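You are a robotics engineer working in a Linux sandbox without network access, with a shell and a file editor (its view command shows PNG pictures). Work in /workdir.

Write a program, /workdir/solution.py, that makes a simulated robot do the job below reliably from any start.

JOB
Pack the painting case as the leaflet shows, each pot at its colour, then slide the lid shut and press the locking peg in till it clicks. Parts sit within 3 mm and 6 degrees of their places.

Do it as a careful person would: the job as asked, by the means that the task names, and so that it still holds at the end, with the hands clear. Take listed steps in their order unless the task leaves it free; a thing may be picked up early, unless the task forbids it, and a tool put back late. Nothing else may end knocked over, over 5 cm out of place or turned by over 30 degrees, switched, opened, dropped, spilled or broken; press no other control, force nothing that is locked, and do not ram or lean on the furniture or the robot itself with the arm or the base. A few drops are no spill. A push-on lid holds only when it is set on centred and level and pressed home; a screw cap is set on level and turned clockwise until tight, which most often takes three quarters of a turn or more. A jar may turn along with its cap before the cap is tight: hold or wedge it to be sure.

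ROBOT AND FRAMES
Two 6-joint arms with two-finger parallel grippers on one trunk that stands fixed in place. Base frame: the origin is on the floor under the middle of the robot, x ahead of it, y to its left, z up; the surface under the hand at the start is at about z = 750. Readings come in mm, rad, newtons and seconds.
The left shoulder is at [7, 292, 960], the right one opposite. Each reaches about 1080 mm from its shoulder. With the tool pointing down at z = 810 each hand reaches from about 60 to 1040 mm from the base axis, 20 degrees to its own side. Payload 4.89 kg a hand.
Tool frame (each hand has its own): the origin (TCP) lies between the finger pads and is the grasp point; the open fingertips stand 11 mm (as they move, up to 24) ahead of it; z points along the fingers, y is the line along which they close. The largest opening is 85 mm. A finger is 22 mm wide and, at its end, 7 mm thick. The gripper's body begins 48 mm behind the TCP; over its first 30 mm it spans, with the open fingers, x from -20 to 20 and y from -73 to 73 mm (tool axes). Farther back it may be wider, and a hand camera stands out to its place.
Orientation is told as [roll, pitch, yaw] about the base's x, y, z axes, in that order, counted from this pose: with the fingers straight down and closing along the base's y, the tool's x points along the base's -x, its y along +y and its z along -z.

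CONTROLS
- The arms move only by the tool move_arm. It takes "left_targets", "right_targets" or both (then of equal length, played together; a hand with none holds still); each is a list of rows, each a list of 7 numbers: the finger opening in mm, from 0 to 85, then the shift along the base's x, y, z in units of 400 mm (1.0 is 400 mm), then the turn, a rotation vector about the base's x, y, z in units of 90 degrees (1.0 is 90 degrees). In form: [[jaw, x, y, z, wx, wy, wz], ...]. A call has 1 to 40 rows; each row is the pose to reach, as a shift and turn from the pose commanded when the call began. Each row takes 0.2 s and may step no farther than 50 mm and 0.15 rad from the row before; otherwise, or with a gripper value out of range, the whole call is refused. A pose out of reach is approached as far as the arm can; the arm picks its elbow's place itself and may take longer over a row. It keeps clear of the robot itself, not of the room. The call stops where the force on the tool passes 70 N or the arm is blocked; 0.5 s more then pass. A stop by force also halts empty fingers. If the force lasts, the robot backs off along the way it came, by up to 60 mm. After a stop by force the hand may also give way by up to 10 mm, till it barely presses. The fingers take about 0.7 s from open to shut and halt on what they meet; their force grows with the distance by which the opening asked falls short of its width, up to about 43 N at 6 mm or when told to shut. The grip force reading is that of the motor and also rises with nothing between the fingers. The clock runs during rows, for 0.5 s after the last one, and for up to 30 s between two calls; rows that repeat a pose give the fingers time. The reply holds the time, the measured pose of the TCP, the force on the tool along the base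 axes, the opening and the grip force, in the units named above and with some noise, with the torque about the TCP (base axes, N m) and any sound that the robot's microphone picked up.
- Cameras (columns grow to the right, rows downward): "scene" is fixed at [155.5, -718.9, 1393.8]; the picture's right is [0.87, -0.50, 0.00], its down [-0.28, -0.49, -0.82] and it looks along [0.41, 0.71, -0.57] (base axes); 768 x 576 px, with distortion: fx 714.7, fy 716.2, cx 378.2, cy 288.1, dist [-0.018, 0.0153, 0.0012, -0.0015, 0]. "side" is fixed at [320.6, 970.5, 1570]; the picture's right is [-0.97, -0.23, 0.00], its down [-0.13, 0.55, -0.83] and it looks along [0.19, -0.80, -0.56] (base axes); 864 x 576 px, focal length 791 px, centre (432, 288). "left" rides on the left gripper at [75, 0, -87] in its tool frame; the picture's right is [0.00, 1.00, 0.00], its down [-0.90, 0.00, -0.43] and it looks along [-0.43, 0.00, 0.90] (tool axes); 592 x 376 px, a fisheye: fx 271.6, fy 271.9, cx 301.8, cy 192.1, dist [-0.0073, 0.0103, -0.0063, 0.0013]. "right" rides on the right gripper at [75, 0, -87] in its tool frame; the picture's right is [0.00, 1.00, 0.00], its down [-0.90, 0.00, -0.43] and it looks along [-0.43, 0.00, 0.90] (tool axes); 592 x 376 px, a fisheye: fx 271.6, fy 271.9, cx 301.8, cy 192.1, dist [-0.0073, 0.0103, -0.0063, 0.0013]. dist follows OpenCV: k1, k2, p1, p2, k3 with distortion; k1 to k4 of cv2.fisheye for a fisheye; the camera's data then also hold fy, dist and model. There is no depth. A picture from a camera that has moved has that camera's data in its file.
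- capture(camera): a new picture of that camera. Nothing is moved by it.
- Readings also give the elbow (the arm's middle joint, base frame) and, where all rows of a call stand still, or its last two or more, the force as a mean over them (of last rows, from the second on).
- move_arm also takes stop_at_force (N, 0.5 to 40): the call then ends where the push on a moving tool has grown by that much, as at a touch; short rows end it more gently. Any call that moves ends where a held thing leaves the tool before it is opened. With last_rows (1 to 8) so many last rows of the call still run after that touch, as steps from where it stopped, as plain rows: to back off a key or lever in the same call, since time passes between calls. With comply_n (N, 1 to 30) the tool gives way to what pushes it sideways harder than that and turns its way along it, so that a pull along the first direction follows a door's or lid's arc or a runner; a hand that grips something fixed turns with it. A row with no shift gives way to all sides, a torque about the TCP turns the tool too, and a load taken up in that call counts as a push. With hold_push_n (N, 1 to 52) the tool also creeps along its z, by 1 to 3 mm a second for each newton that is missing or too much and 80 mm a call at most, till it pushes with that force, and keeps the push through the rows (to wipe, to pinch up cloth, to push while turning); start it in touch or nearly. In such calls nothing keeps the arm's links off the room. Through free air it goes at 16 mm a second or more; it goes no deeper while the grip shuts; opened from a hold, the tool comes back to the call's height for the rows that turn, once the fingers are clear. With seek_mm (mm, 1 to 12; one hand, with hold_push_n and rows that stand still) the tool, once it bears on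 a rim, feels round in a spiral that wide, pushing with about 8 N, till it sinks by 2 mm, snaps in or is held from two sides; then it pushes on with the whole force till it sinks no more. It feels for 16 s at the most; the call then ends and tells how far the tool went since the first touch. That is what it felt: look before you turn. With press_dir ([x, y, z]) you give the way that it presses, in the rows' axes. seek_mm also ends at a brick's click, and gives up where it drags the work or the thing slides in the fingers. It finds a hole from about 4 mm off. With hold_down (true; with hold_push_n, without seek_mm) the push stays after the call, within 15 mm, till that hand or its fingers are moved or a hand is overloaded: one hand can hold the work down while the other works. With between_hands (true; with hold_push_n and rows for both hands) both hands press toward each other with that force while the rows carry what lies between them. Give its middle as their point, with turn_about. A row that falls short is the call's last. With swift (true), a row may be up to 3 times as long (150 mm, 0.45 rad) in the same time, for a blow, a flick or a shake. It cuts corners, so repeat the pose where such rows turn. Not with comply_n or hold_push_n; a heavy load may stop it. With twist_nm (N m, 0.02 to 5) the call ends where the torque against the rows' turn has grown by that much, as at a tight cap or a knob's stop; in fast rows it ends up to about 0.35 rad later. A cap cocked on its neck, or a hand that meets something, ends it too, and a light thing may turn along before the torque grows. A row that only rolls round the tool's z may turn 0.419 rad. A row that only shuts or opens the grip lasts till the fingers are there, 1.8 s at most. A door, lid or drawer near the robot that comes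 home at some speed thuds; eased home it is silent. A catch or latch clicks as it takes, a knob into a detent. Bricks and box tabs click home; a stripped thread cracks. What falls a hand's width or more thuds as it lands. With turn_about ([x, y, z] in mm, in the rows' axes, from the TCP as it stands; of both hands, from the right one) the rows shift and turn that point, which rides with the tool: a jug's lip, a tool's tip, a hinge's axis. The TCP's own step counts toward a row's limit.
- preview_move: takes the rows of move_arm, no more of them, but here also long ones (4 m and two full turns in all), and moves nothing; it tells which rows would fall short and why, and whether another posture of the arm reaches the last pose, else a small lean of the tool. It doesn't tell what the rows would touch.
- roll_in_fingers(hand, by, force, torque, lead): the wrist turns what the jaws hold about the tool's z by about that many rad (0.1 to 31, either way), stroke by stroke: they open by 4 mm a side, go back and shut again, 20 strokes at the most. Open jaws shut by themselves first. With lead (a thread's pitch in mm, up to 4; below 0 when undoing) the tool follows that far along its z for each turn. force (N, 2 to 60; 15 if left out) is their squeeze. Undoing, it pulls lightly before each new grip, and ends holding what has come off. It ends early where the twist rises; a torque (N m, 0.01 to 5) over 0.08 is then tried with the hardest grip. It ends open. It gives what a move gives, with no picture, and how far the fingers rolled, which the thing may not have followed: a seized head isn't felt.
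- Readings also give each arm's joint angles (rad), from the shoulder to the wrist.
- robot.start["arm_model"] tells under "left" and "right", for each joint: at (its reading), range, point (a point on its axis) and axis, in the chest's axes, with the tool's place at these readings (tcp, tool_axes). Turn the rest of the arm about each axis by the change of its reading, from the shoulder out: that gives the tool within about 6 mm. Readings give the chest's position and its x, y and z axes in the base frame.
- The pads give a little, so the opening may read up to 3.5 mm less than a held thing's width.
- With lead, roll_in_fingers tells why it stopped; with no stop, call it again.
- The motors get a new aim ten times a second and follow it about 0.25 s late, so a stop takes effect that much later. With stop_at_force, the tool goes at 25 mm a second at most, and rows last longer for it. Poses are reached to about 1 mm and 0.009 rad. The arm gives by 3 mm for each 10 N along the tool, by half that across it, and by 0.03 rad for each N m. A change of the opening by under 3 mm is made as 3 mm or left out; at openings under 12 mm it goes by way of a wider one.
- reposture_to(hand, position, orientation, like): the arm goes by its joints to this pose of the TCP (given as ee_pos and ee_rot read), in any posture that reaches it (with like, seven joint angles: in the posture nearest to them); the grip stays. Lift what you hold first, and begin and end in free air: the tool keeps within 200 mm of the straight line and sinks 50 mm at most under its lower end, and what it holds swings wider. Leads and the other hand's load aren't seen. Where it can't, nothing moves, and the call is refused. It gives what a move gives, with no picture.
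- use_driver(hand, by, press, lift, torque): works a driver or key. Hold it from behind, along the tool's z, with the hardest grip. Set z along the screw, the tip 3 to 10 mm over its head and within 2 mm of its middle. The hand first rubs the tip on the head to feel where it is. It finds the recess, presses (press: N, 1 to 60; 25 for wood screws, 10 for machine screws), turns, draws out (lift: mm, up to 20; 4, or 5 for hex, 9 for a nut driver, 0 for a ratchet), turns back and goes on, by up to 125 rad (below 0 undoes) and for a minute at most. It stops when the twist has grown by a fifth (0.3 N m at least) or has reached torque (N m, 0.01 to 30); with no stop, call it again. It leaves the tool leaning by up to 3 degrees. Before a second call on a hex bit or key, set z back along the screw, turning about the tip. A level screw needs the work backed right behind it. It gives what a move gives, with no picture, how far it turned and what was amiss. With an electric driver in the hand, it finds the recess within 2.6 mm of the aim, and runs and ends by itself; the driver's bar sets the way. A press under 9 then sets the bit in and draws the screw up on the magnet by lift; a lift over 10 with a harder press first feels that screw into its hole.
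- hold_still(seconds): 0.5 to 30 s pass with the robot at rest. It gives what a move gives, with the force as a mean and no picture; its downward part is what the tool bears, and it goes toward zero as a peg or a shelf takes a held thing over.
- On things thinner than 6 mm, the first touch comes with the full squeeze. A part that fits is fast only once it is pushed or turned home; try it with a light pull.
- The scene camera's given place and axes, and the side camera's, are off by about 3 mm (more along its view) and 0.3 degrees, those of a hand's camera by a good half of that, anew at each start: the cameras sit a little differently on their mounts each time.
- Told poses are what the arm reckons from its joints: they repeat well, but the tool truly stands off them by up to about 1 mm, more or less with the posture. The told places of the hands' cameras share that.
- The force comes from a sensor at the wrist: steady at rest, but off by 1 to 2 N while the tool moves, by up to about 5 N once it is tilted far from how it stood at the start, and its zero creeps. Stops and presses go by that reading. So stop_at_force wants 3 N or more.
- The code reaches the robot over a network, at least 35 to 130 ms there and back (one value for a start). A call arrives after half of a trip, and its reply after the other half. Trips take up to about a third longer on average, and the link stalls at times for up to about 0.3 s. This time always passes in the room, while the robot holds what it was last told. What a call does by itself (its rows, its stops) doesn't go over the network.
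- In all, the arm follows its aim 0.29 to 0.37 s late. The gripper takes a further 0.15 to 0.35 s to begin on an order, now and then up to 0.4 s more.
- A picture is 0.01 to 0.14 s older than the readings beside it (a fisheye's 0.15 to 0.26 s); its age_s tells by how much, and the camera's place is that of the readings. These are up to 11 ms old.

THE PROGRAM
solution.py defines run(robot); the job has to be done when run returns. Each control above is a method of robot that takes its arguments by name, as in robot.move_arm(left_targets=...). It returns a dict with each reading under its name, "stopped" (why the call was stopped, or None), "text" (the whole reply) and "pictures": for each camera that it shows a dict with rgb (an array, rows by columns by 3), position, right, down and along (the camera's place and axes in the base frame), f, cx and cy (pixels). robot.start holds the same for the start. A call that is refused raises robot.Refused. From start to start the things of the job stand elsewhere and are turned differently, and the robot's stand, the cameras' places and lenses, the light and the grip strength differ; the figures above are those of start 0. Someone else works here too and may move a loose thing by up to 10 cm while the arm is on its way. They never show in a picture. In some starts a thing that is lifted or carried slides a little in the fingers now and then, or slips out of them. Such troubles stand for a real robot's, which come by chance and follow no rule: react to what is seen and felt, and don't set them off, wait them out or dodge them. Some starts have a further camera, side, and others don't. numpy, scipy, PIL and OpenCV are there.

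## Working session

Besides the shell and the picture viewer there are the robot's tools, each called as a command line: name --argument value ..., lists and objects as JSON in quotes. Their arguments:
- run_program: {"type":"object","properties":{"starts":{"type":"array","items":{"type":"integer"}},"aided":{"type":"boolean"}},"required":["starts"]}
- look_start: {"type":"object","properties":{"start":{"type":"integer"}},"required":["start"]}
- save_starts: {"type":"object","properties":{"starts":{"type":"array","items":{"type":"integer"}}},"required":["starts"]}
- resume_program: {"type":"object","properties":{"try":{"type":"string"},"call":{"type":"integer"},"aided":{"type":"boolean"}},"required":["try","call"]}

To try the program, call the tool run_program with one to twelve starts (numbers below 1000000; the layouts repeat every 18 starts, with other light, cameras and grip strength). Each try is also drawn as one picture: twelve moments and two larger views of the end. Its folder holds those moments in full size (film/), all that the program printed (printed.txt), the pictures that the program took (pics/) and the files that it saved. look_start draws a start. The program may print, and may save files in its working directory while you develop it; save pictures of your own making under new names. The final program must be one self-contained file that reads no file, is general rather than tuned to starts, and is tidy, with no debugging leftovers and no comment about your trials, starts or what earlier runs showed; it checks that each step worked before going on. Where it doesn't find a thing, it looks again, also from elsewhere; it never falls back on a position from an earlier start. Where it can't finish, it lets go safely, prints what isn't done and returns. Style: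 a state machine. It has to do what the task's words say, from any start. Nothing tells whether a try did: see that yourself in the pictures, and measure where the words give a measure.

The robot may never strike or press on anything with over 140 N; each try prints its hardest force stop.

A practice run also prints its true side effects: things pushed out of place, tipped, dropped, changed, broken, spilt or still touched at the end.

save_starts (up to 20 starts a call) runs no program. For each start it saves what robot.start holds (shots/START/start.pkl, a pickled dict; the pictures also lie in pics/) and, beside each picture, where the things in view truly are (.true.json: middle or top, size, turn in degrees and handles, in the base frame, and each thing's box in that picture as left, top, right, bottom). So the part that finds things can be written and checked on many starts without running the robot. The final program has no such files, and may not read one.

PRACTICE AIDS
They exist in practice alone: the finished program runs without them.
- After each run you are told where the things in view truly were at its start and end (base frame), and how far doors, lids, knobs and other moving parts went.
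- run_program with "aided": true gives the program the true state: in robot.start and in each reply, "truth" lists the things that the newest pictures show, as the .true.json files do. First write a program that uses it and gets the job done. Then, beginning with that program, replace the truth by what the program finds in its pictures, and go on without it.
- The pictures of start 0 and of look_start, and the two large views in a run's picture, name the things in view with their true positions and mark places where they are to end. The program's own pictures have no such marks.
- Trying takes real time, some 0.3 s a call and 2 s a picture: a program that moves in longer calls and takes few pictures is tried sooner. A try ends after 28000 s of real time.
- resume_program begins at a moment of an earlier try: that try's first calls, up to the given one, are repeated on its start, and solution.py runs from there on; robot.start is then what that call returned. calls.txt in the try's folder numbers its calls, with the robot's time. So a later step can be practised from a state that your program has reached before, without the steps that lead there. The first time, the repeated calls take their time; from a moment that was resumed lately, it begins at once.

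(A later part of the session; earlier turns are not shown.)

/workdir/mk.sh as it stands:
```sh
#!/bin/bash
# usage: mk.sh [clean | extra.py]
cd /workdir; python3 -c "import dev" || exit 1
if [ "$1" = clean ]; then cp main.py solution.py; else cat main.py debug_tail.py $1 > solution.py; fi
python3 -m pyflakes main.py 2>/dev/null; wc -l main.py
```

```bash
cd /workdir && ./mk.sh clean && awk 'length>100' main.py | wc -l && sed -n 1,620p solution.py
```

```text
1926 main.py
0
"""Packs the painting case, slides its lid shut and presses the locking peg in.

The case and the parts are found by fitting their outlines to the hand cameras' pictures. A state
machine (Job) then takes one part after the other, in the leaflet's order:

    find_case > calibrate > choose, till no part is left > finish
    choose > [review] > search > locate > grasp > lift > align, and then for
        a rib:                  enter_rib > release
        a pot, candle or brush: insert > release
        the lid:                enter_lid > slide_lid > release
        the peg:                insert > press_peg > [tamp_peg]
    and on to check > note_packed > choose

A part that does not go in is tried again after withdraw or draw_lid. One that lies badly is first
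brought into a better place by drag or set_down. Any other setback leads to recover.

Lengths are in mm, angles in degrees, forces in N; poses are 4 x 4 matrices in the base frame.
"""
import contextlib
import functools
import itertools
from dataclasses import dataclass

import cv2
import numpy as np
from scipy.spatial import ConvexHull, KDTree
from scipy.spatial.transform import Rotation

# ---------------------------------------------------------------------------------------------
# Geometry
# ---------------------------------------------------------------------------------------------

X, Y, Z = np.eye(3)


def turn(axis, degrees):
    return Rotation.from_rotvec(np.radians(degrees) * np.asarray(axis, float)).as_matrix()


def pose(position=(0, 0, 0), rotation=np.eye(3)):
    result = np.eye(4)
    result[:3, :3], result[:3, 3] = rotation, position
    return result


def inverse(frame):
    return pose(-frame[:3, :3].T @ frame[:3, 3], frame[:3, :3].T)


def carry(frame, points):
    return np.asarray(points, float) @ frame[:3, :3].T + frame[:3, 3]


def shifted(frame, shift):
    return pose(frame[:3, 3] + shift, frame[:3, :3])


def nudged(frame, step):
    """The frame shifted by step[:3] and turned about its own origin by step[3:]."""
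    return pose(frame[:3, 3] + step[:3], turn(step[3:], 1) @ frame[:3, :3])


def difference(frame, origin):
    """The step that nudges origin onto frame."""
    rotation = Rotation.from_matrix(frame[:3, :3] @ origin[:3, :3].T)
    return np.r_[frame[:3, 3] - origin[:3, 3], np.degrees(rotation.as_rotvec())]


def norm(vectors):
    return np.linalg.norm(vectors, axis=-1)


def unit(vectors):
    return vectors / np.maximum(norm(vectors), 1e-9)[..., None]


def angle_between(a, b):
    return np.degrees(np.arctan2(norm(np.cross(a, b)), np.dot(a, b)))


def shortest_turn(start, goal):
    axis = np.cross(start, goal)
    if norm(axis) < 1e-6:
        axis = np.cross(start, X if abs(start[0]) < 0.9 else Y)
    return turn(unit(axis), angle_between(start, goal))


def heading(vector):
    return np.degrees(np.arctan2(vector[1], vector[0]))


def circle(radius, z, count=28, centre=(0, 0)):
    angles = np.linspace(0, 2 * np.pi, count, endpoint=False)
    return np.c_[centre[0] + radius * np.cos(angles), centre[1] + radius * np.sin(angles),
                 np.full(count, z)]


def box(xs, ys, zs):
    return np.array(list(itertools.product(xs, ys, zs)), float)


def prism(corners, zs):
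    return np.array([(x, y, z) for x, y in corners for z in zs], float)


def lathe(*rings):
    """A convex body of revolution from (radius, z) pairs."""
    return np.vstack([circle(radius, z) for radius, z in rings])


def mirrored(*pieces, axis=0):
    flip = np.where(np.arange(3) == axis, -1, 1)
    return [*pieces, *(piece * flip for piece in pieces)]


def along_line(start, end, spacing):
    count = max(1, round(norm(np.subtract(end, start)) / spacing))
    return start + np.outer((np.arange(count) + 0.5) / count, np.subtract(end, start))


class Solid:
    """A union of convex pieces, each given by its corner points."""

    def __init__(self, pieces, spacing=2.0):
        self.pieces = pieces
        self.corners = np.vstack(pieces)
        self.bounds = self.corners.min(0), self.corners.max(0)
        planes, samples = [], []
        for piece in pieces:
            hull = ConvexHull(piece)
            planes.append(np.unique(hull.equations.round(5), axis=0))
            for face, neighbours in enumerate(hull.neighbors):
                for corner, other in enumerate(neighbours):
                    first, second = hull.equations[[face, other], :3]
                    if other > face and first @ second < 0.9999:
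                        start, end = piece[np.delete(hull.simplices[face], corner)]
                        samples += [(point, unit(end - start), first, second)
                                    for point in along_line(start, end, spacing)]
        most = max(map(len, planes))
        self.planes = np.array([np.resize(piece, (most, 4)) for piece in planes], np.float32)
        self.edges, self.tangents, self.first, self.second = np.swapaxes(samples, 0, 1)

    def along_normals(self, vectors):
        """The components of vectors along the normal of each face of each piece."""
        return (vectors @ self.planes[..., :3].reshape(-1, 3).T).reshape(-1, *self.planes.shape[:2])

    def gap(self, frame, points, reach):
        """Rough least distance of points from the surface, up to reach; below zero inside."""
        local = carry(inverse(frame), points).astype(np.float32)
        local = local[(np.abs(local - np.clip(local, *self.bounds)) < reach).all(1)]
        return (self.along_normals(local) + self.planes[..., 3]).max(2).min(initial=reach)

    def blocks(self, frame, eye, points):
        """Which of the sight lines from eye to points pass through the solid."""
        start = carry(inverse(frame), eye).astype(np.float32)
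        lines = carry(inverse(frame), points).astype(np.float32) - start
        height = self.planes[..., :3] @ start + self.planes[..., 3]
        rate = self.along_normals(lines) + 1e-9
        crossing = -height / rate
        entry = np.where(rate < 0, crossing, 0).max(2)
        leave = np.where(rate > 0, crossing, 1).min(2)
        return (np.maximum(entry, 0) < np.minimum(leave, 1)).any(1)

    def outline(self, frame, eye):
        """Points of the outline as seen from eye and the outward directions, in own axes."""
        own_eye = carry(inverse(frame), eye)
        sight = self.edges - own_eye
        rim = (sight * self.first).sum(1) * (sight * self.second).sum(1) < 0
        points, sight = self.edges[rim], sight[rim]
        outward = unit(np.cross(self.tangents[rim], sight))
        outward *= np.sign((outward * (self.first + self.second)[rim]).sum(1))[:, None]
        free = ~self.blocks(np.eye(4), own_eye, points + 0.5 * outward + sight + 0.5 * outward)
        return points[free], outward[free]


# ---------------------------------------------------------------------------------------------
# The kit. Case axes: x across, y from the low front wall to the pots, z up from the underside.
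# ---------------------------------------------------------------------------------------------

CASE_HEIGHT = 48
FRONT_WALL_HEIGHT = 39
TABLE_HEIGHT, BOARD_THICKNESS = 750, 9
PEG_HOLE = np.array([0, -117, FRONT_WALL_HEIGHT])
WELLS = [(-24, 96), (24, 96), (-24, 62), (24, 62)]
RING_HEIGHT, RING_RADIUS = 13.2, 16.35
RIB_SLOTS = (-68, -2)
POT_COLOURS = ('red', 'green', 'blue', 'yellow')

WALLS = Solid([
    box((-66, 66), (-124, -110), (0, FRONT_WALL_HEIGHT)),
    box((-66, 66), (118, 124), (0, CASE_HEIGHT)),
    *mirrored(box((60, 66), (-124, 124), (0, FRONT_WALL_HEIGHT)),
              box((63, 66), (-124, 124), (0, 44)),
              prism([(66, -92), (63, -92), (60, -82), (60, 124), (66, 124)], (44, CASE_HEIGHT)),
              *(box((54, 60), (slot + side * 3.3, slot + side * 7.3), (0, 30))
                for slot in RIB_SLOTS for side in (-1, 1)))], spacing=6)
CASE_FLOOR = 5
FITTINGS = Solid([*WALLS.pieces, box((-60, 60), (42, 118), (0, 13))], spacing=6)
CASE = Solid([*FITTINGS.pieces, box((-66, 66), (-124, 124), (0, CASE_FLOOR))], spacing=6)
RING = Solid([lathe((RING_RADIUS + 1, RING_HEIGHT - 20.5), (RING_RADIUS + 1, RING_HEIGHT - 20))], 9)


@dataclass
class Kind:
    """A kind of part. Own axes: z up, or along a round part; the origin in its middle."""
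    name: str
    body: Solid                 # what has the part's colour
    rests: list                 # (rotation, height of the origin) for each way it may rest
    round: bool = False
    long_axis: np.ndarray = None
    plain: Solid = None         # pieces of another colour that stick out of the body
    marks: Solid = None         # pieces of another colour that are seen against the body

    def __post_init__(self):
        self.whole = Solid([piece for solid in (self.body, self.plain, self.marks) if solid
                            for piece in solid.pieces], spacing=4)
        self.thickness, self.girth, self.length = np.sort(np.ptp(self.whole.corners, axis=0))


LYING, UPSIDE_DOWN = turn(Y, 90), turn(X, 180)
RIB = Kind('rib', Solid([
    box((-59.5, 59.5), (-3, 3), (-13, -4)),
    box((-23.3, 23.3), (-3, 3), (-13, 3.5)),
    *mirrored(box((46.7, 59.5), (-3, 3), (-13, 13)), box((5.2, 23.3), (-3, 3), (-13, 13)))], 1.5),
    [(np.eye(3), 13), (UPSIDE_DOWN, 13), (turn(X, 90), 3)], long_axis=X)
POT = Kind('pot', Solid([lathe((12, -15.5), (13, -14.5), (13, 7.5)),
                         lathe((14, 7.5), (14, 14.7), (13.2, 15.5))]),
           [(np.eye(3), 15.5), (UPSIDE_DOWN, 15.5), (LYING, 13.5)], round=True,
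           plain=Solid([lathe((13.2, 15.5), (13.2, 15.6))]))
CANDLE = Kind('candle', Solid([
    lathe((11, 66), (11, -30), (10.6, -34), (9.1, -40), (5.6, -48), (1.2, -55)),
    lathe((1.2, -55), (1.2, -64.5))]), [(LYING, 15)], round=True, long_axis=Z)
BRUSH = Kind('brush', Solid([lathe((3.6, 69), (4.5, 68), (4.5, -35))]), [(LYING, 11)], round=True,
             long_axis=Z, plain=Solid([lathe((4.15, -35), (2.6, -53)),
                                       lathe((2.6, -53), (2.9, -57), (0.2, -69))]))
BRUSH_REVERSED = pose((0, 0, 34), UPSIDE_DOWN)     # leaves its handle where it is
LID = Kind('lid', Solid([prism([(62.5, -121), (62.5, 113), (58.5, 121), (-58.5, 121),
                                (-62.5, 113), (-62.5, -121)], (-2, 2))], spacing=4),
           [(turn(Z, -90), 8)], long_axis=Y,
           marks=Solid([box((-7, 7), (-72.5, -12.5), (2, 18)),
                        lathe((3.75, 2), (3.75, 2.1)) + (0, -114, 0)]))
LID_FACE = Solid([box((-56, 56), (-121, 115), (1.9, 2))], spacing=50)    # between the rails
PEG = Kind('peg', Solid([lathe((7, 0), (7.5, 0.5), (7.5, 14.2), (5.7, 16)),
                         lathe((2, -16), (3, -14), (3, 0))]),
           [(np.eye(3), 16), (UPSIDE_DOWN, 16), (LYING, 7.5)], round=True,
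           plain=Solid([lathe((5.7, 16), (5.7, 16.1))]))

# Ranges of hue, saturation and brightness (the board's is 1), once the board is made grey.
TINTS = {'red': ((-14, 14), (0.48, 2), (0.25, 9)),
         'green': ((85, 170), (0.28, 2), (0.2, 9)),
         'blue': ((195, 245), (0.25, 2), (0.2, 9)),
         'yellow': ((36, 66), (0.5, 2), (0.4, 9)),
         'brass': ((6, 66), (0.57, 2), (0.25, 9)),
         'glint': ((45, 190), (-1, 2), (1.4, 9)),
         'purple': ((255, 295), (0.22, 2), (0.2, 9)),
         'pink': ((-62, -2), (0.11, 0.5), (0.5, 9)),
         'brown': ((8, 28.5), (0.24, 2), (0.15, 1.45)),
         'grey': ((-999, 999), (-1, 0.17), (0.45, 1.3)),
         'white': ((-999, 999), (-1, 0.17), (1.38, 9))}


def finger_reach(opening):
    """How far the fingertips stand ahead of the TCP."""
    return np.sqrt(57.5 ** 2 - (opening / 2 - 5.7) ** 2) - 33


@functools.lru_cache(maxsize=64)
def hand_solid(opening):
    """The gripper in tool axes."""
    tip, side = finger_reach(opening), opening / 2
    pad = box((-11, 11), (side, side + 7.5), (tip - 38, tip))
    back = np.vstack([box((-8, 8), (side, side + 9), [tip - 4]),
                      box((-8, 8), (side, side + 15), (tip - 20, tip - 45))])
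    links = np.vstack([box((-16, 16), (side + 1, side + 14), [tip - 38]),
                       box((-18, 18), (side, side + 31), [tip - 47]),
                       box((-19, 19), (min(side, 14), 66), [-76])])
    body = [box((-20, 20), (-40, 40), (-80, -62)), lathe((39, -85), (42, -180))]
    return Solid([*mirrored(pad, back, links, axis=1), *body], spacing=5)


# ---------------------------------------------------------------------------------------------
# Pictures
# ---------------------------------------------------------------------------------------------

STEEP = 46                  # the largest angle from the vertical at which parts are looked for


class Mount:
    """What is learnt about an arm: how far its readings are off, its camera's error and cast."""

    def __init__(self):
        self.offset = np.zeros(3)
        self.error = np.zeros(6)
        self.cast = np.ones(3)


class View:
    """One picture of a hand's fisheye camera."""

    def __init__(self, picture, mount, tool, opening):
        self.mount, self.tool, self.hand = mount, tool, hand_solid(opening)
        self.rgb = np.asarray(picture['rgb'], np.float32)
        axes = np.array([picture['right'], picture['down'], picture['along']]).T
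        self.told = pose(picture['position'] + mount.offset, Rotation.from_matrix(axes).as_matrix())
        self.focus = np.array([picture['f'], picture['fy']])
        self.centre = np.array([picture['cx'], picture['cy']])
        self.distortion = np.r_[picture['dist'][::-1], 1]
        self.size = np.array(self.rgb.shape[1::-1])
        self.tints = {}
        balanced = cv2.GaussianBlur(self.rgb, (0, 0), 0.8) / mount.cast.astype(np.float32)
        hue, saturation, value = cv2.split(cv2.cvtColor(balanced, cv2.COLOR_RGB2HSV))
        grey = ((saturation < 0.1) & (value > 70) & (value < 200))[:int(self.centre[1])]
        level = np.median(value[:len(grey)][grey]) if grey.sum() > 2000 else 125
        self.colour = (hue, saturation, value / min(level, 170))

    @property
    def frame(self):
        return self.told @ nudged(np.eye(4), self.mount.error)

    @property
    def eye(self):
        return self.frame[:3, 3]

    def project(self, points):
        local = carry(inverse(self.frame), points)
        radius = np.maximum(norm(local[..., :2]), 1e-9)
        angle = np.arctan2(radius, local[..., 2])
        scale = angle * np.polyval(self.distortion, angle ** 2) / radius
        return local[..., :2] * scale[..., None] * self.focus + self.centre

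    def rays(self, pixels):
        offset = (np.asarray(pixels, float) - self.centre) / self.focus
        angle = bent = norm(offset)
        for _ in range(5):
            angle = bent / np.polyval(self.distortion, angle ** 2)
        local = np.concatenate([unit(offset) * np.sin(angle)[..., None],
                                np.cos(angle)[..., None]], -1)
        return local @ self.frame[:3, :3].T

    def on_plane(self, pixels, height):
        rays = self.rays(pixels)
        return self.eye + rays * ((height - self.eye[2]) / np.minimum(rays[..., 2:], -0.05))

    def covers(self, pixels, margin=5):
        """Which pixels lie in the picture and within the lens's circle."""
        inside = ((pixels >= margin) & (pixels < self.size - margin)).all(-1)
        return inside & (norm(pixels - self.centre) < self.focus[0] - margin)

    def sees(self, points, screens=(), margin=5):
        """Which points are in the picture and hidden neither by the hand nor by screens."""
        seen = self.covers(self.project(points), margin)
        for solid, frame in [(self.hand, self.tool), *screens]:
            seen[seen] = ~solid.blocks(frame, self.eye, points[seen])
        return seen

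    def faces(self, point, limit=STEEP):
        """Whether a point is seen steeply enough to tell what lies there."""
        return angle_between(self.eye - point, Z) < limit

    def mask(self, solid, frame, margin=2):
        """The pixels that a solid covers."""
        mask = np.zeros(self.rgb.shape[:2], np.uint8)
        for piece in solid.pieces:
            corners = carry(frame, piece)
            between = (corners[:8, None] + corners[None, -8:]).reshape(-1, 3) / 2
            hull = cv2.convexHull(np.rint(self.project(np.vstack([corners, between])))
                                  .astype(np.int32))
            cv2.fillConvexPoly(mask, hull, 1)
        return cv2.dilate(mask, np.ones((2 * margin + 1,) * 2)) > 0

    def tint(self, name):
        """How well each pixel matches a colour, from 0 to 1."""
        if name not in self.tints:
            hue, saturation, brightness = self.colour
            middle = np.mean(TINTS[name][0])
            channels = ((hue - middle + 180) % 360 - 180 + middle, saturation, brightness)
            share = 1
            for values, (low, high), soft in zip(channels, TINTS[name], (5, 0.1, 0.25)):
                share = share * np.clip(np.minimum(values - low, high - values) / soft + 0.5, 0, 1)
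            if name == 'brass':
                rimmed = cv2.blur((share > 0.5).astype(np.float32), (25, 25)) > 0.03
                rimmed &= cv2.blur(self.rgb[..., 2] - self.rgb[..., 1], (3, 3)) < 4  # not pale pink
                share = np.maximum(share, rimmed * np.maximum(*map(self.tint, ('glint', 'white'))))
                share = cv2.morphologyEx(share, cv2.MORPH_CLOSE, np.ones((4, 4)))
            self.tints[name] = share.astype(np.float32)
        return self.tints[name]

    def normals(self, points, tangents, outward):
        """Pixel positions of edge points, and the edge's outward normals in the picture."""
        pixels = self.project(points)
        along = unit(self.project(points + 0.1 * tangents) - pixels)
        normals = along[:, ::-1] * (1, -1)
        side = ((self.project(points + 0.1 * outward) - pixels) * normals).sum(1)
        return pixels, normals * np.sign(side)[:, None]


def sample(image, pixels):
    pixels = np.asarray(pixels, np.float32)
    grid = pixels.reshape(len(pixels), -1, 2)
    values = cv2.remap(image, grid, None, cv2.INTER_LINEAR, borderMode=cv2.BORDER_REPLICATE)
    return values.reshape(pixels.shape[:-1] + image.shape[2:])


def profiles(image, pixels, normals, reach):
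    """The image along the normals, at half-pixel steps out to reach on both sides."""
    steps = np.arange(-2 * reach, 2 * reach + 1) / 2
    return sample(image, pixels[:, None] + steps[:, None] * normals[:, None])


def falls(lines, width):
    """How much each profile falls at every step, smoothed over about width pixels."""
    steps = np.arange(-4 * width, 4 * width + 1)
    kernel = -steps * np.exp(-0.5 * (steps / (1.4 * width)) ** 2)
    kernel = (2 * kernel / np.abs(kernel).sum()).astype(np.float32)
    return cv2.filter2D(lines.astype(np.float32), -1, kernel[None],
                        borderType=cv2.BORDER_REPLICATE)


def strongest(response, reach):
    """Offset in pixels and height of each row's peak within reach of its middle."""
    middle, span = response.shape[1] // 2, int(2 * reach)
    steps = np.arange(-span, span + 1)
    index = (response[:, middle + steps] * (1 - 0.4 * (steps / span) ** 2)).argmax(1)
    rows, column = np.arange(len(response)), middle + steps[index]
    for _ in range(2):
        column = np.clip(column + np.sign(response[rows, column + 1] - response[rows, column - 1])
                         .astype(int) * (np.maximum(response[rows, column + 1],
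                                                    response[rows, column - 1])
                                         > response[rows, column]), 1, 2 * middle - 1)
    before, peak, after = (response[rows, column + step] for step in (-1, 0, 1))
    fraction = np.clip(0.5 * (before - after) / np.minimum(before - 2 * peak + after, -1e-6), -1, 1)
    return (column + fraction - middle) / 2, peak


def solve(residuals, start, spread, scale):
    """One robust Gauss-Newton descent of residuals(x) -> (errors, weights), x drawn to zero."""
    x = np.array(start, float)
    errors, weights = residuals(x)
    slopes = np.column_stack([(residuals(x + 0.02 * step)[0] - errors) / 0.02
                              for step in np.eye(len(x))])
    step = np.zeros(len(x))
    for tolerance in (4 * scale, 2 * scale, scale, scale, scale):
        trust = weights / (1 + ((errors + slopes @ step) / tolerance) ** 2) ** 2
        stiffness = slopes.T @ (trust[:, None] * slopes) + np.diag(1 / np.square(spread))
        step = -np.linalg.solve(stiffness, slopes.T @ (trust * errors) + x / np.square(spread))
    return x + step


def blobs(shares):
    """The pixels of each patch of colour, largest first."""
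    mask = cv2.morphologyEx((shares > 0.5).astype(np.uint8), cv2.MORPH_OPEN, np.ones((2, 2)))
    mask = cv2.morphologyEx(mask, cv2.MORPH_CLOSE, np.ones((5, 5)))
    _, labels, stats, _ = cv2.connectedComponentsWithStats(mask)
    for index in 1 + np.argsort(-stats[1:, cv2.CC_STAT_AREA]):
        if stats[index, cv2.CC_STAT_AREA] >= 30:
            yield np.argwhere(labels == index)[:, ::-1]


# ---------------------------------------------------------------------------------------------
# Finding the case
# ---------------------------------------------------------------------------------------------


def case_edges():
    """Rims, peg hole and rings: points, tangents, outward directions, kinds of contrast."""
    top, wall = CASE_HEIGHT, FRONT_WALL_HEIGHT
    lines = [((-63, -124, wall), (63, -124, wall), -Y, 'outer'),
             ((-58, -110, wall), (58, -110, wall), Y, 'inner'),
             ((-64, 124, top), (64, 124, top), Y, 'outer'),
             ((-58, 118, top), (58, 118, top), -Y, 'inner'),
             ((-58, 42, 13), (58, 42, 13), -Y, 'inner')]
    for side in (-1, 1):
        lines += [((66 * side, -90, top), (66 * side, 122, top), side * X, 'outer'),
                  ((66 * side, -123, 44), (66 * side, -98, 44), side * X, 'outer')]
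    rows = [(point, unit(np.subtract(end, start)), outward, kind)
            for start, end, outward, kind in lines for point in along_line(start, end, 3)]
    for spoke in circle(1, 0, 32):
        tangent = np.cross(Z, spoke)
        rows.append((PEG_HOLE + 3.35 * spoke, tangent, -spoke, 'hole'))
        rows += [((*well, RING_HEIGHT) + RING_RADIUS * spoke, tangent, -spoke, 'ring')
                 for well in WELLS]
    return [np.array(column) for column in zip(*rows)]


CASE_EDGES = case_edges()
CASE_SEEN = 0.6             # the share of these edges that a picture has to show


def case_contrast(view, case, screens, reach):
    """The case's visible edge points, and how the picture darkens across each of them."""
    points, tangents, outward, kinds = CASE_EDGES
    placed, rotation = carry(case, points), case[:3, :3]
    tangents, outward = tangents @ rotation.T, outward @ rotation.T
    seen = (kinds != 'inner') | ((outward * unit(view.eye - placed)).sum(1) > 0.1)
    for side in (-1.5, 1.5):
        seen[seen] = view.sees((placed + side * outward + Z)[seen], [(CASE, case), *screens])
    if not seen.any():
        return points[:0], np.zeros((0, 2)), np.zeros((0, 2)), np.zeros((0, 4 * reach + 1))
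    pixels, normals = view.normals(placed[seen], tangents[seen], outward[seen])
    colours = profiles(view.rgb / view.mount.cast.astype(np.float32), pixels, normals, reach) + 8
    lines = np.where((kinds[seen] == 'ring')[:, None], colours.min(2), colours[..., 1])
    return points[seen], pixels, normals, falls(lines, 1) / cv2.dilate(lines, np.ones((1, 11)))


def search_case(view, case, screens, span):
    """The best of a grid of shifts and turns of the case, as a step for nudged."""
    points, pixels, normals, response = case_contrast(view, case, screens, 4 * span)
    if not len(points):
        return np.zeros(6)
    free = np.eye(6)[[0, 1, 2, 5]]
    slopes = np.array([((view.project(carry(nudged(case, step), points)) - pixels)
                        * normals).sum(1) for step in free])
    shifts = np.linspace(-span, span, 4 * span + 1)
    grid = np.array(list(itertools.product(shifts, shifts, [0], shifts[::4] * 0.3)))
    columns = np.clip(np.rint(2 * grid @ slopes).astype(int) + 8 * span, 0, 16 * span)
    scores = np.clip(response, -0.15, 0.25)[np.arange(len(points)), columns].sum(1)
    return grid[scores.argmax()] @ free


def case_matches(view, case, screens, reach):
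    points, pixels, normals, response = case_contrast(view, case, screens, reach + 4)
    offsets, heights = strongest(response, reach)
    return points, pixels + offsets[:, None] * normals, normals, np.clip(heights / 0.2, 0, 1)


def match_errors(view, frame, matches):
    points, found, normals, weights = matches
    return ((view.project(carry(frame, points)) - found) * normals).sum(1), weights


def support(errors, weights):
    """The share of the expected edge that is there."""
    return np.mean((np.abs(errors) < 1.3) & (weights > 0.3)) if len(errors) > 20 else 0.0


def fit_case(view, guess, screens=(), span=6):
    """The case's pose near a guess, at the guess's height, and its support."""
    spread = (20, 20, 0.3, 0.01, 0.01, 5)
    step = search_case(view, guess, screens, span)
    for reach in (3, 2, 2):
        matches = case_matches(view, nudged(guess, step), screens, reach)
        step = solve(lambda x: match_errors(view, nudged(guess, x), matches), step, spread, 0.7)
    case = nudged(guess, step)
    return case, support(*match_errors(view, case, matches))


def calibrate(views, guess):
    """Fits the case and the camera's mounting error to views from several sides."""
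    mount = views[0].mount
    spread = (20, 20, 6, 0.01, 0.01, 5, 6, 6, 6, 0.7, 0.7, 0.7)

    def errors(x, matches):
        mount.error = x[6:]
        return np.hstack([match_errors(view, nudged(guess, x[:6]), own)
                          for view, own in zip(views, matches)])

    x = np.r_[np.zeros(6), mount.error]
    cases = [fit_case(view, guess, span=8)[0] for view in views]
    for reach in (3, 3, 2, 2):
        matches = [case_matches(view, case, (), reach) for view, case in zip(views, cases)]
        for _ in range(2):
            x = solve(lambda x: errors(x, matches), x, spread, reach - 1.3)
        mount.error, cases = x[6:], [nudged(guess, x[:6])] * len(views)
    return cases[0], support(*errors(x, matches))


def spot_case(view, base=TABLE_HEIGHT + BOARD_THICKNESS, contents=()):
    """Looks for the four coloured wells, or the pots in them. Gives the case's pose, or None."""
    spots = []
    for colour in POT_COLOURS:
        filled = any(part.tint == colour for part in contents)
        for pixels in itertools.islice(blobs(view.tint(colour)), 15):
            points = view.on_plane(pixels, base + RING_HEIGHT + (12 if filled else -4))[:, :2]
            if 15 < np.ptp(points, axis=0).max() < (60 if filled else 45):
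                spots.append(points.mean(0))
    best, wells = (None, CASE_SEEN), np.c_[WELLS, np.zeros(4)]
    for (first, second), well in itertools.product(itertools.permutations(spots, 2), wells[::2]):
        if abs(norm(second - first) - norm(wells[1] - wells[0])) < 6:
            rotation = turn(Z, heading(second - first))
            case = pose((*first, base) - rotation @ well, rotation)
            gaps = norm(carry(case, wells)[:, None, :2] - np.array(spots)).min(1)
            if (gaps < 8).sum() >= 3:
                screens = [(part.kind.whole, case @ part.place) for part in contents]
                best = max(best, fit_case(view, case, screens, 8), key=lambda result: result[1])
    return best[0]


def board_cast(view, case):
    """The colour of the grey board around the case."""
    grid = box(np.arange(-150, 111, 5), np.arange(-250, 251, 5), [0])
    points = carry(case, grid)
    colours = sample(view.rgb, view.project(points[view.sees(points, [(CASE, case)])]))
    grey = colours[(np.ptp(colours, axis=1) < 0.2 * colours.max(1)) & (colours.max(1) > 70)
                   & (colours.max(1) < 210)]
    return np.median(grey / grey.mean(1, keepdims=True), axis=0) if len(grey) > 50 else np.ones(3)


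def well_colours(view, case):
    """The colour of each well, in the order of WELLS."""
    floors = [view.project(carry(case, circle(5, RING_HEIGHT - 6, 12, well))) for well in WELLS]
    return max(itertools.permutations(POT_COLOURS), key=lambda colours: sum(
        sample(view.tint(colour), floor).mean() for colour, floor in zip(colours, floors)))


# ---------------------------------------------------------------------------------------------
# Finding the parts
# ---------------------------------------------------------------------------------------------

GOOD_FIT = 0.5
EDGE_BLUR = 0.3             # by how many pixels blur may swell or shrink a part


def part_outline(kind, frame, eye):
    """Outline points and outward directions in own axes, and on which side the colour lies."""
    own_eye, rows = carry(inverse(frame), eye), []
    for solid, side in ((kind.body, 1), (kind.plain, 0), (kind.marks, -1)):
        if solid:
            points, outward = solid.outline(frame, eye)
            probes = points + 0.5 * outward + 0.7 * unit(own_eye - points)
            shown = ~kind.whole.blocks(np.eye(4), own_eye, probes)
```

```bash
cd /workdir && sed -n 620,1140p solution.py
```

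```text
            shown = ~kind.whole.blocks(np.eye(4), own_eye, probes)
            rows.append((points[shown], outward[shown], np.full(shown.sum(), side)))
    return [np.concatenate(column) for column in zip(*rows)]


def outline_matches(view, kind, tint, frame, screens, reach, fine):
    """Where the picture shows the outline: by the part's colour, or finely by any contrast."""
    points, outward, sides = part_outline(kind, frame, view.eye)
    placed, outward = carry(frame, points), outward @ frame[:3, :3].T
    sight = unit(placed - view.eye)
    seen = view.sees(placed + 1.2 * outward - 2 * sight, screens)
    seen[seen] = view.sees((placed - outward - 2 * sight)[seen], screens)
    if not seen.any():
        return points[:0], np.zeros((0, 2)), np.zeros((0, 2)), np.zeros(0)
    points, placed, outward, sides = points[seen], placed[seen], outward[seen], sides[seen]
    pixels, normals = view.normals(placed, np.cross(outward, sight[seen]), outward)
    if fine:
        colours = profiles(view.rgb, pixels, normals, reach + 3)
        middle = colours.shape[1] // 2
        contrast = (colours[:, middle - 6:middle - 1] - colours[:, middle + 2:middle + 7]).mean(1)
        offsets, heights = strongest(falls((colours * unit(contrast)[:, None]).sum(2), 1), reach)
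        weights = np.clip(heights / 25 - 0.15, 0, 1)
    else:
        shares = profiles(view.tint(tint), pixels, normals, reach + 5) * sides[:, None]
        offsets, heights = strongest(falls(shares, 2), reach)
        weights = np.clip(heights / 0.5, 0, 1)
    return points, pixels + offsets[:, None] * normals, normals, weights


def colour_fill(view, kind, tint, frame, screens):
    """How much of the part's colour the picture shows just inside the outline."""
    points, outward, sides = part_outline(kind, frame, view.eye)
    probes = carry(frame, (points - 2 * outward)[sides > 0])
    probes = probes[view.sees(probes + 3 * unit(view.eye - probes), screens)]
    return sample(view.tint(tint), view.project(probes)).mean() if len(probes) > 5 else 0.0


def fit_part(views, kind, tint, guess, spread, screens=(), reaches=(8, 4), axes=np.eye(3)):
    """The part's pose near a guess and how well it fits, from 0 to 1.

    spread tells how far the pose may stray along and about the given axes.
    """
    def placed(x):
        return nudged(guess, np.r_[axes @ x[:3], axes @ x[3:6]])

    def errors(x):
        misses, weights = np.hstack([match_errors(view, placed(x), own)
                                     for view, own in zip(views, matches)])
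        return misses + x[6], weights

    x = np.zeros(7)
    for reach, fine in [(reach, False) for reach in reaches] + [(2, True)] * 2:
        matches = [outline_matches(view, kind, tint, placed(x), screens, reach, fine)
                   for view in views]
        x = solve(errors, x, np.r_[1.5 * np.array(spread), EDGE_BLUR], 0.7 if fine else reach / 3)
    misses, weights = errors(x)
    if len(misses) < 12:
        return placed(x), 0.0
    edge = np.mean(np.minimum(2 * weights, 1) / (1 + (misses / 0.9) ** 2))
    fill = min((colour_fill(view, kind, tint, placed(x), screens)
                for view, own in zip(views, matches) if len(own[0]) >= 6), default=0)
    return placed(x), edge * min(1.0, fill / 0.45)


def reversal(views, frame):
    """How much more the pictures show of the brush's tip at its other end, from -1 to 1."""
    def shown(view, option):
        matches = outline_matches(view, BRUSH, 'purple', option, (), 2, True)
        misses, weights = match_errors(view, option, matches)
        return weights[(np.abs(misses) < 1.2) & (matches[0][:, 2] < -37)].sum() / 42

    return np.mean([shown(view, frame @ BRUSH_REVERSED) - shown(view, frame) for view in views])


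def likeness(view, kind, tint, frame):
    """How well a part's colour fills its shape in the picture and ends around it, from 0 to 1."""
    shown = ~view.mask(view.hand, view.tool)

    def colour(area):
        return view.tint(tint)[area & shown].sum() / max(1, (area & shown).sum())

    inside = ~cv2.dilate((~view.mask(kind.body, frame, 0)).astype(np.uint8), None).astype(bool)
    if kind.marks:
        inside &= ~view.mask(kind.marks, frame)
    around = [view.mask(kind.whole, frame, 4)]
    if kind.long_axis is not None:
        around += [view.mask(kind.body, frame @ pose(shift * kind.long_axis), 0)
                   for shift in (-20, 20)]
    outside = ~view.mask(kind.whole, frame, 2)
    return min(1, colour(inside) / 0.75) * (1 - max(colour(area & outside) for area in around))


def best_shift(view, kind, shares, frame, shifts):
    """The shift that puts most colour just inside the outline and least outside, and its merit."""
    points, outward, sides = part_outline(kind, frame, view.eye)
    outward = 2.5 * outward * sides[:, None]
    picked = np.flatnonzero(sides)[::1 + len(sides) // 60]
    inner, outer = (sample(shares, view.project(
        carry(frame, (points + side * outward)[picked]) + shifts[:, None])).mean(1)
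        for side in (-1, 1))
    return (inner - outer).max(), shifted(frame, shifts[np.argmax(inner - outer)])


def guesses(view, kind, shares, pixels, floor, may_lean):
    """Resting poses that could explain a patch of colour, each with its merit."""
    for rotation, height in kind.rests:
        spots = view.on_plane(pixels[::1 + len(pixels) // 1500], floor + height)
        along = np.r_[np.linalg.eigh(np.cov(spots[:, :2].T))[1][:, 1], 0]
        variants = [(0, 0)]
        if kind.long_axis is not None:
            yaws, span = heading(along) + np.array([0, 180]), 48
            if may_lean:
                variants = list(itertools.product((0, -4, 4), (0, -21, 21)))
        else:
            step, span = 30 if abs(rotation[2, 2]) < 0.5 else 360, 12
            yaws = heading(along) + np.arange(0, 360, step)
        shifts = np.array([a * along + b * np.cross(Z, along) for a, b in
                           itertools.product(np.arange(-span, span + 1, 2), np.arange(-12, 13, 2))])
        for yaw in yaws:
            options = []
            for skew, lean in variants:
                frame = pose(spots.mean(0) + abs(lean) / 2 * Z,
                             turn(Z, yaw + skew) @ turn(Y, lean) @ rotation)
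                merit, frame = best_shift(view, kind, shares, frame, shifts)
                options.append((merit - abs(lean) / 700, frame))
            yield max(options, key=lambda option: option[0])


def best_fit(views, kind, tint, starts, screens, strict=False):
    """The best of the fits from several starts. Two views also tell height and tilt."""
    spread = (20, 20, 6, 2, 2, 15) if len(views) == 1 else (20, 20, 20, 10, 10, 15)

    def fit(start):
        frame, quality = fit_part(views, kind, tint, start, spread, screens)
        if strict and quality > GOOD_FIT:
            quality *= likeness(views[0], kind, tint, frame)
        return frame, quality

    def merit(result):
        frame, quality = result
        rise = 0 if kind.long_axis is Z else frame[2, 2]
        doubt = 1 if len(views) == 1 else 0.25
        return quality > GOOD_FIT, quality + doubt * (0.06 * (rise > 0.9) - 0.14 * (rise < -0.9))

    frame, quality = max(map(fit, starts), key=merit, default=(None, 0.0))
    if kind is BRUSH and quality and reversal(views, frame) > 0:
        frame = frame @ BRUSH_REVERSED
    return frame, quality


# ---------------------------------------------------------------------------------------------
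# The arms
# ---------------------------------------------------------------------------------------------

DOWN = np.diag([-1.0, 1.0, -1.0])
WIDE_OPEN = 85
AIM_STEP = np.array([0.65] * 3 + [0.35] * 3)    # the arm stands this far off its aim at most
GIVE = 0.4                                      # and at most this much more for each N it bears
SHOULDER = np.array([7, 292, 960])
CAMERA = np.array([75, 0, -87])                 # in the tool's axes


class Setback(Exception):
    """A step didn't work, and the part has to be looked for again."""


def upright_tool(position, yaw):
    return pose(position, turn(Z, yaw) @ DOWN)


def lean_and_yaw(tool):
    """A tool's orientation as a rotation vector that leans it after a turn about the vertical."""
    lean = shortest_turn(-Z, tool[:3, 2])
    return np.r_[np.degrees(Rotation.from_matrix(lean).as_rotvec()), heading(-lean.T @ tool[:3, 0])]


def path(start, goal, pace, twist):
    """Even steps from one tool pose to another, which never wind the wrist past its stop."""
    first, last = lean_and_yaw(start), lean_and_yaw(goal)
    shift = goal[:3, 3] - start[:3, 3]
    swing = norm((last - first)[:3]) + abs(last[3] - first[3])
    count = max(1, int(np.ceil(max(norm(shift) / pace, swing / twist))))
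    for share in np.arange(1, count + 1) / count:
        angles = first + share * (last - first)
        yield pose(start[:3, 3] + share * shift, turn(angles[:3], 1) @ turn(Z, angles[3]) @ DOWN)


class Arm:
    """One arm with its gripper and camera. All arms share the newest readings."""

    def __init__(self, robot, side, readings):
        self.robot, self.side, self.readings = robot, side, readings
        self.sign = 1 if side == 'left' else -1
        self.mount = Mount()
        self.opening = WIDE_OPEN
        self.gripped_width = None
        self.aim = self.tool

    def read(self, name):
        return np.array(self.readings[f'{self.side}_{name}'], float)

    @property
    def tool(self):
        rotation = Rotation.from_euler('xyz', self.read('ee_rot')).as_matrix()
        return pose(self.read('ee_pos') + self.mount.offset, rotation @ DOWN)

    @property
    def width(self):
        return float(np.clip(self.read('width'), 0, WIDE_OPEN))

    def can_turn_to(self, tool):
        """Whether the wrist keeps clear of its stop in a tool pose."""
        yaw = lean_and_yaw(tool)[3]
        bearing = heading(tool[:3, 3] - SHOULDER * (1, self.sign, 1))
        return abs(yaw) < 160 and abs(yaw - bearing) < 150

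    def move(self, *goals, opening=None, pace=45, twist=8, rest=0, **options):
        """Goes through the goals at pace mm and twist degrees a row. Tells if it was stopped."""
        if opening is not None:
            self.opening = opening
        stops = [self.aim, *(goals or [self.aim])]
        steps = [step for leg in itertools.pairwise(stops) for step in path(*leg, pace, twist)]
        steps += steps[-1:] * rest
        while steps:
            offsets = [difference(step, self.aim) for step in steps[:40]]
            offsets = list(itertools.takewhile(lambda offset: norm(offset[3:]) < 160, offsets))
            rows = [[float(self.opening), *(offset[:3] / 400).tolist(), *(offset[3:] / 90).tolist()]
                    for offset in offsets]
            self.readings.update(self.robot.move_arm(**{f'{self.side}_targets': rows}, **options))
            if goals:
                self.follow(steps[len(rows) - 1])
            self.check_grip()
            if self.readings['stopped']:
                return True
            steps = steps[len(rows):]
        return False

    def follow(self, goal):
        """Keeps track of the arm's aim, which is reset where it stops or falls short."""
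        miss, force = difference(self.tool, goal), norm(self.read('force'))
        if self.readings['stopped'] or norm(miss[:3]) > 5 + GIVE * force:
            self.aim = self.tool
        elif force > 4:
            self.aim = goal
        else:
            self.aim = nudged(goal, miss - np.clip(miss, -AIM_STEP, AIM_STEP))

    def check_grip(self):
        if self.gripped_width is not None and self.width < self.gripped_width - 3.5:
            self.gripped_width = None
            raise Setback('it slipped out of the fingers')

    def reach(self, *goals, **options):
        """A move through free air that has to arrive."""
        stopped = self.move(*goals, **options)
        miss = difference(goals[-1], self.tool)
        if stopped or norm(miss[:3]) > 8 or norm(miss[3:]) > 4:
            raise Setback('the hand could not get there')

    def view(self, picture):
        return View(picture, self.mount, self.tool, self.width)

    def look(self):
        return self.view(self.robot.capture(camera=self.side)['pictures'][self.side])


# ---------------------------------------------------------------------------------------------
# Where the parts belong and how they are gripped
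# ---------------------------------------------------------------------------------------------


@dataclass
class Handling:
    width: float            # between the fingers
    tip: tuple              # the fingertips in the part's axes (a rod's: above and along it)
    spare: float = 14       # by how much the fingers open wider on their way down
    inspect: tuple = (0, 12)    # from its place to where it is seen against a plain ground
    depth: float = 0        # from the first possible touch down to the seat
    push: float = 4         # with which it is set in
    caught: float = 0       # it is in its place's hold once it is this near to the seat
    search: tuple = ()      # shifts in the case's axes to try when it lands beside its place


LID_RUN = 240               # from where the lid's nose is held over the front wall till it is shut
LID_LIFTS = (0.8, 2, -0.4, 0.8)     # above the grooves' floors, from one attempt to the next
AROUND = ((0, 0.9), (0, -0.9), (0.8, 0.5), (-0.8, 0.5), (0.8, -0.5), (-0.8, -0.5))
HANDLING = {
    'rib': Handling(6, (0, 0, -5), spare=16, inspect=(22, 24), push=6, caught=12),
    'pot': Handling(28, (0, 0, 5.6), inspect=(0, -102), depth=8, push=9, caught=4, search=AROUND),
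    'candle': Handling(22, (0, -5, 8), depth=17, caught=9, search=((1, 0), (-1, 0))),
    'brush': Handling(9, (0, -6, 8), depth=10, caught=6.5, search=((1, 0), (-1, 0))),
    'lid': Handling(14, (0, -27, 4), spare=18, inspect=(0, -LID_RUN)),
    'peg': Handling(15, (0, 0, 3.5), inspect=(0, -70), depth=16, push=7, caught=9.5,
                    search=(*AROUND, (0, 1.8), (0, 2.7)))}

# A rib barely fits between the rails, so one corner goes first and leans on its rail: the shift
# towards that rail, the height above the seat and the tilt.
RIB_ENTRY = [(-0.8, 51, 4), (-0.8, 41.5, 4), (2.1, 41.5, 4), (1.9, 35, 2), (1.7, 28, 1), (1, 22, 0)]

TEETH = 46.6                # across a rib's two middle teeth

# Grips on a part that has fallen over: the fingertips along its axis and beside it, the hand's
# lean from that side towards the part's top, the width, and what is to be done with the part.
RESCUES = {('rib', 'lying'): (0, 3.5, 30, TEETH, 'stand'),
           ('pot', 'lying'): (9, -3, 30, 28, 'stand'),
           ('pot', 'overturned'): (0, 3, -60, 26, 'lay'),
           ('peg', 'lying'): (2, 0.5, 30, 15, 'pack'),
           ('peg', 'overturned'): (9, 3.5, -60, 15, 'lay')}
AMPLE_ROOM = 5              # around the fingers
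NARROW_SPARE = 6
WEDGED = 10                 # a part that turns in the closing fingers pushes the hand up this hard
MOVE_COST = 3.5             # the room that it is worth not to have to move a part first


@dataclass(eq=False)
class Part:
    name: str
    kind: Kind
    tint: str
    place: np.ndarray       # in the case's axes
    yaws: tuple             # of the hand that may set it in, in the case's axes
    packed: bool = False
    setbacks: int = 0

    @property
    def handling(self):
        return HANDLING[self.kind.name]


def leaflet_steps(colours):
    """The parts in the leaflet's order, given the colours of the wells."""
    lengthwise = turn(X, -90)
    return [
        *(Part('rib', RIB, 'brown', pose((0, slot, 18)), (0,)) for slot in RIB_SLOTS),
        *(Part(f'{colour} pot', POT, colour, pose((*well, 20.5)), (90,))
          for colour, well in zip(colours, WELLS)),
        *(Part('candle', CANDLE, 'white', pose((x, -38.8, 25), lengthwise), (90, -90))
          for x in (35, -35)),
        Part('brush', BRUSH, 'purple', pose((0, -36.4, 26), lengthwise), (90, -90)),
        Part('lid', LID, 'pink', pose((0, -3, 41)), (90, -90)),
        Part('peg', PEG, 'brass', pose((0, -117, 43)), (-90,))]


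def equivalent(kind, frame, other):
    """Of the poses in which the part looks as it does in frame, the one nearest to other."""
    if kind.round:
        return pose(frame[:3, 3], shortest_turn(other[:3, 2], frame[:3, 2]) @ other[:3, :3])
    if kind is RIB and frame[:3, 0] @ other[:3, 0] < 0:
        return frame @ pose(rotation=turn(Z, 180))
    return frame


def squared(kind, held):
    """A part's pose in the tool's axes once the closing fingers have centred and squared it."""
    rotation = held[:3, :3]
    if kind.round:
        correction = shortest_turn(rotation[:, 2], rotation[:, 2] * (1, 0, 1))
    else:
        across = rotation[:, np.abs(rotation[1]).argmax()]
        correction = shortest_turn(across, np.sign(across[1]) * Y)
    return pose(held[:3, 3] * (1, 0, 1), correction @ rotation)


def deviation(kind, frame, goal):
    """How far a part is from a goal, in mm and in degrees."""
    step = difference(equivalent(kind, frame, goal), goal)
    return norm(step[:3]), norm(step[3:])


@dataclass
class Grip:
    tool: np.ndarray
    width: float
    opening: float          # of the fingers on their way down
    purpose: str            # pack, or set down on the board: move, stand or lay
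    top: np.ndarray         # what is to point up when the part is set down, in the tool's axes
    cost: float = 0
    room: float = 0         # the least gap between the open fingers and anything else

    @property
    def approach(self):
        return self.tool @ pose((0, 0, -45))

    @property
    def play(self):
        return min((self.opening - self.width) / 2, AMPLE_ROOM)

    def resembles(self, other, within):
        return (norm(self.tool[:3, 3] - other.tool[:3, 3]) < within
                and abs(self.tool[:3, 1] @ other.tool[:3, 1]) > 0.98)

    def holds(self, kind, width, thrust):
        """Whether fingers that have closed to this width hold the part, and not wedged aslant."""
        if self.purpose == 'move':
            return abs(width - kind.thickness) < 1.6 or (
                max(3, self.width - 13) < width < self.width + 2 and thrust < WEDGED)
        return abs(width - self.width + 0.4) < 1.6


def grips_at(part, tip, up, closing, width, purpose, top, cost=0):
    """The grips with the fingertips at a point: the hand either way round, wide or narrow."""
    for across in (unit(np.cross(up, closing)), -unit(np.cross(up, closing))):
        rotation = np.array([across, np.cross(across, up), -up]).T
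        tool = pose(tip + finger_reach(width) * up, rotation)
        for spare in (part.handling.spare, NARROW_SPARE):
            yield Grip(tool, width, width + spare, purpose, top @ rotation, cost)


def direct_grips(part, frame):
    """Grips on a part that lies or stands as it will in the case."""
    kind, width, tip = part.kind, part.handling.width, part.handling.tip
    centre, axis = frame[:3, 3], frame[:3, 2]
    if kind.long_axis is Z:
        up = unit(Z - axis[2] * axis)
        holds = [(centre + tip[1] * up + (tip[2] + slide) * axis, np.cross(up, axis))
                 for slide in (0, -7, 7)]
    elif kind.round:
        up, holds = axis, [(carry(frame, tip), closing) for closing in circle(1, 0, 36)[:18]]
    else:
        up, holds = axis, [(carry(frame, tip), np.cross(axis, frame[:3, :3] @ kind.long_axis))]
    for spot, closing in holds:
        yield from grips_at(part, spot, up, closing, width, 'pack', up)


def rescue_grips(part, frame):
    """Grips on a part that has fallen over. The camera is low now and high after the turn."""
    axis = frame[:3, 2]
    if axis[2] < -0.8:
        posture, sides = 'overturned', unit(np.cross(circle(1, 0, 18), axis))
    elif part.kind.round:
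        posture, sides = 'lying', [unit(Z - axis[2] * axis)]
    else:
        posture, sides = 'lying', [frame[:3, 1] * np.sign(frame[2, 1])]
    if (part.kind.name, posture) not in RESCUES:
        return
    along, beside, lean, width, purpose = RESCUES[part.kind.name, posture]
    for side in sides:
        up = np.cos(np.radians(lean)) * side + np.sin(np.radians(lean)) * axis
        tip = frame[:3, 3] + along * axis + beside * side
        top = side if purpose == 'lay' else axis
        for grip in grips_at(part, tip, up, np.cross(axis, side), width, purpose, top):
            if grip.top[0] > -0.1:
                yield grip


def toppling_grips(part, frame):
    """Grips on a rib that stands on its teeth. It is set down aslant, so that it falls flat."""
    up, closing = -frame[:3, 2], frame[:3, 1]
    return grips_at(part, frame[:3, 3] + 2 * up, up, closing, part.handling.width, 'lay',
                    unit(up + 0.6 * closing))


def proper_grips(part, frame):
    if part.kind.long_axis is Z or frame[2, 2] > 0.8:
        family = direct_grips
    else:
        family = toppling_grips if part.kind is RIB and frame[2, 2] < -0.8 else rescue_grips
    return [grip for grip in family(part, frame) if angle_between(grip.tool[:3, 2], -Z) < 42]


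def tooth_grips(part, frame):
    """Grips from the notches of a fallen rib on its two middle teeth, at whatever tilt it lies."""
    along, teeth = frame[:3, 0], frame[:3, 2]
    bar, tooth = (box([0], (-3, 3), zs) @ frame[:3, :3].T for zs in ((-13, -4), (-4, 13)))
    for lean in (0, -18, 18):
        up = turn(along, lean) @ unit(Z - along[2] * along)
        out = unit(teeth - (teeth @ up) * up)
        if out @ teeth > 0.6 and up[2] > 0.8:
            tip = frame[:3, 3] + ((bar @ out).max() + 12.5) * out + (tooth @ up).min() * up
            yield from grips_at(part, tip, up, along, TEETH, 'move', up,
                                MOVE_COST - 1.5 + abs(lean) / 40)


def oblique(kind, closing):
    """Whether fingers that close along this line, in a long part's axes, would only turn it."""
    if kind is RIB and 28 < heading(closing[1:]) < 62:
        return True
    return kind.long_axis is not None and closing @ kind.long_axis > 0.3


def makeshift_grips(part, frame):
    """Grips across any stretch of a part, which serve to get it out of a tight place."""
    kind, centre = part.kind, frame[:3, 3]
    points = carry(frame, kind.whole.edges) - centre
    axis = frame[:3, :3] @ (Z if kind.round else kind.long_axis)
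    if kind is RIB:
        yield from tooth_grips(part, frame)
    for yaw, (roll, pitch), slide in itertools.product(
            heading(axis) + np.arange(0, 180, 15), ((0, 0), (18, 0), (-18, 0), (0, 22), (0, -22)),
            np.linspace(-0.33, 0.33, 7)):
        axes = turn(Z, yaw) @ turn(X, roll) @ turn(Y, pitch)
        if oblique(kind, np.abs(axes[:, 1] @ frame[:3, :3])):
            continue
        local = points @ axes
        stretch = local[np.abs(local[:, 0] - slide * kind.length) < 11]
        if len(stretch) < 10 or np.ptp(stretch[:, 1]) > kind.girth + 11:
            continue
        sides, width = (stretch[:, 1].min(), stretch[:, 1].max()), np.ptp(stretch[:, 1])
        contact = min(stretch[np.abs(stretch[:, 1] - side) < 1.2, 2].mean() for side in sides)
        for depth in (4.5, 1.5):
            tip = centre + axes @ (slide * kind.length, np.mean(sides), contact - depth)
            cost = (MOVE_COST + 2 * abs(slide) + abs(roll + pitch) / 40 - depth / 4
                    + max(0, width - kind.girth) / 8 + 1.2)
            yield from grips_at(part, tip, axes[:, 2], axes[:, 1], width, 'move', axes[:, 2], cost)


@functools.lru_cache(maxsize=64)
def hand_points(opening):
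    """Points on the fingers and on the level of their tips between them, in tool axes."""
    points, tip = hand_solid(opening).edges, finger_reach(opening)
    between = box((-11, 0, 11), np.arange(-opening / 2, opening / 2, 4), [tip])
    return np.vstack([points[points[:, 2] > tip - 75], between])


def clearance(grip, obstacles):
    """The least gap between the open fingers and the part or the obstacles."""
    points = carry(grip.tool, hand_points(round(grip.opening)))
    return min(grip.play, *(solid.gap(frame, points, AMPLE_ROOM) for solid, frame in obstacles))


# ---------------------------------------------------------------------------------------------
```

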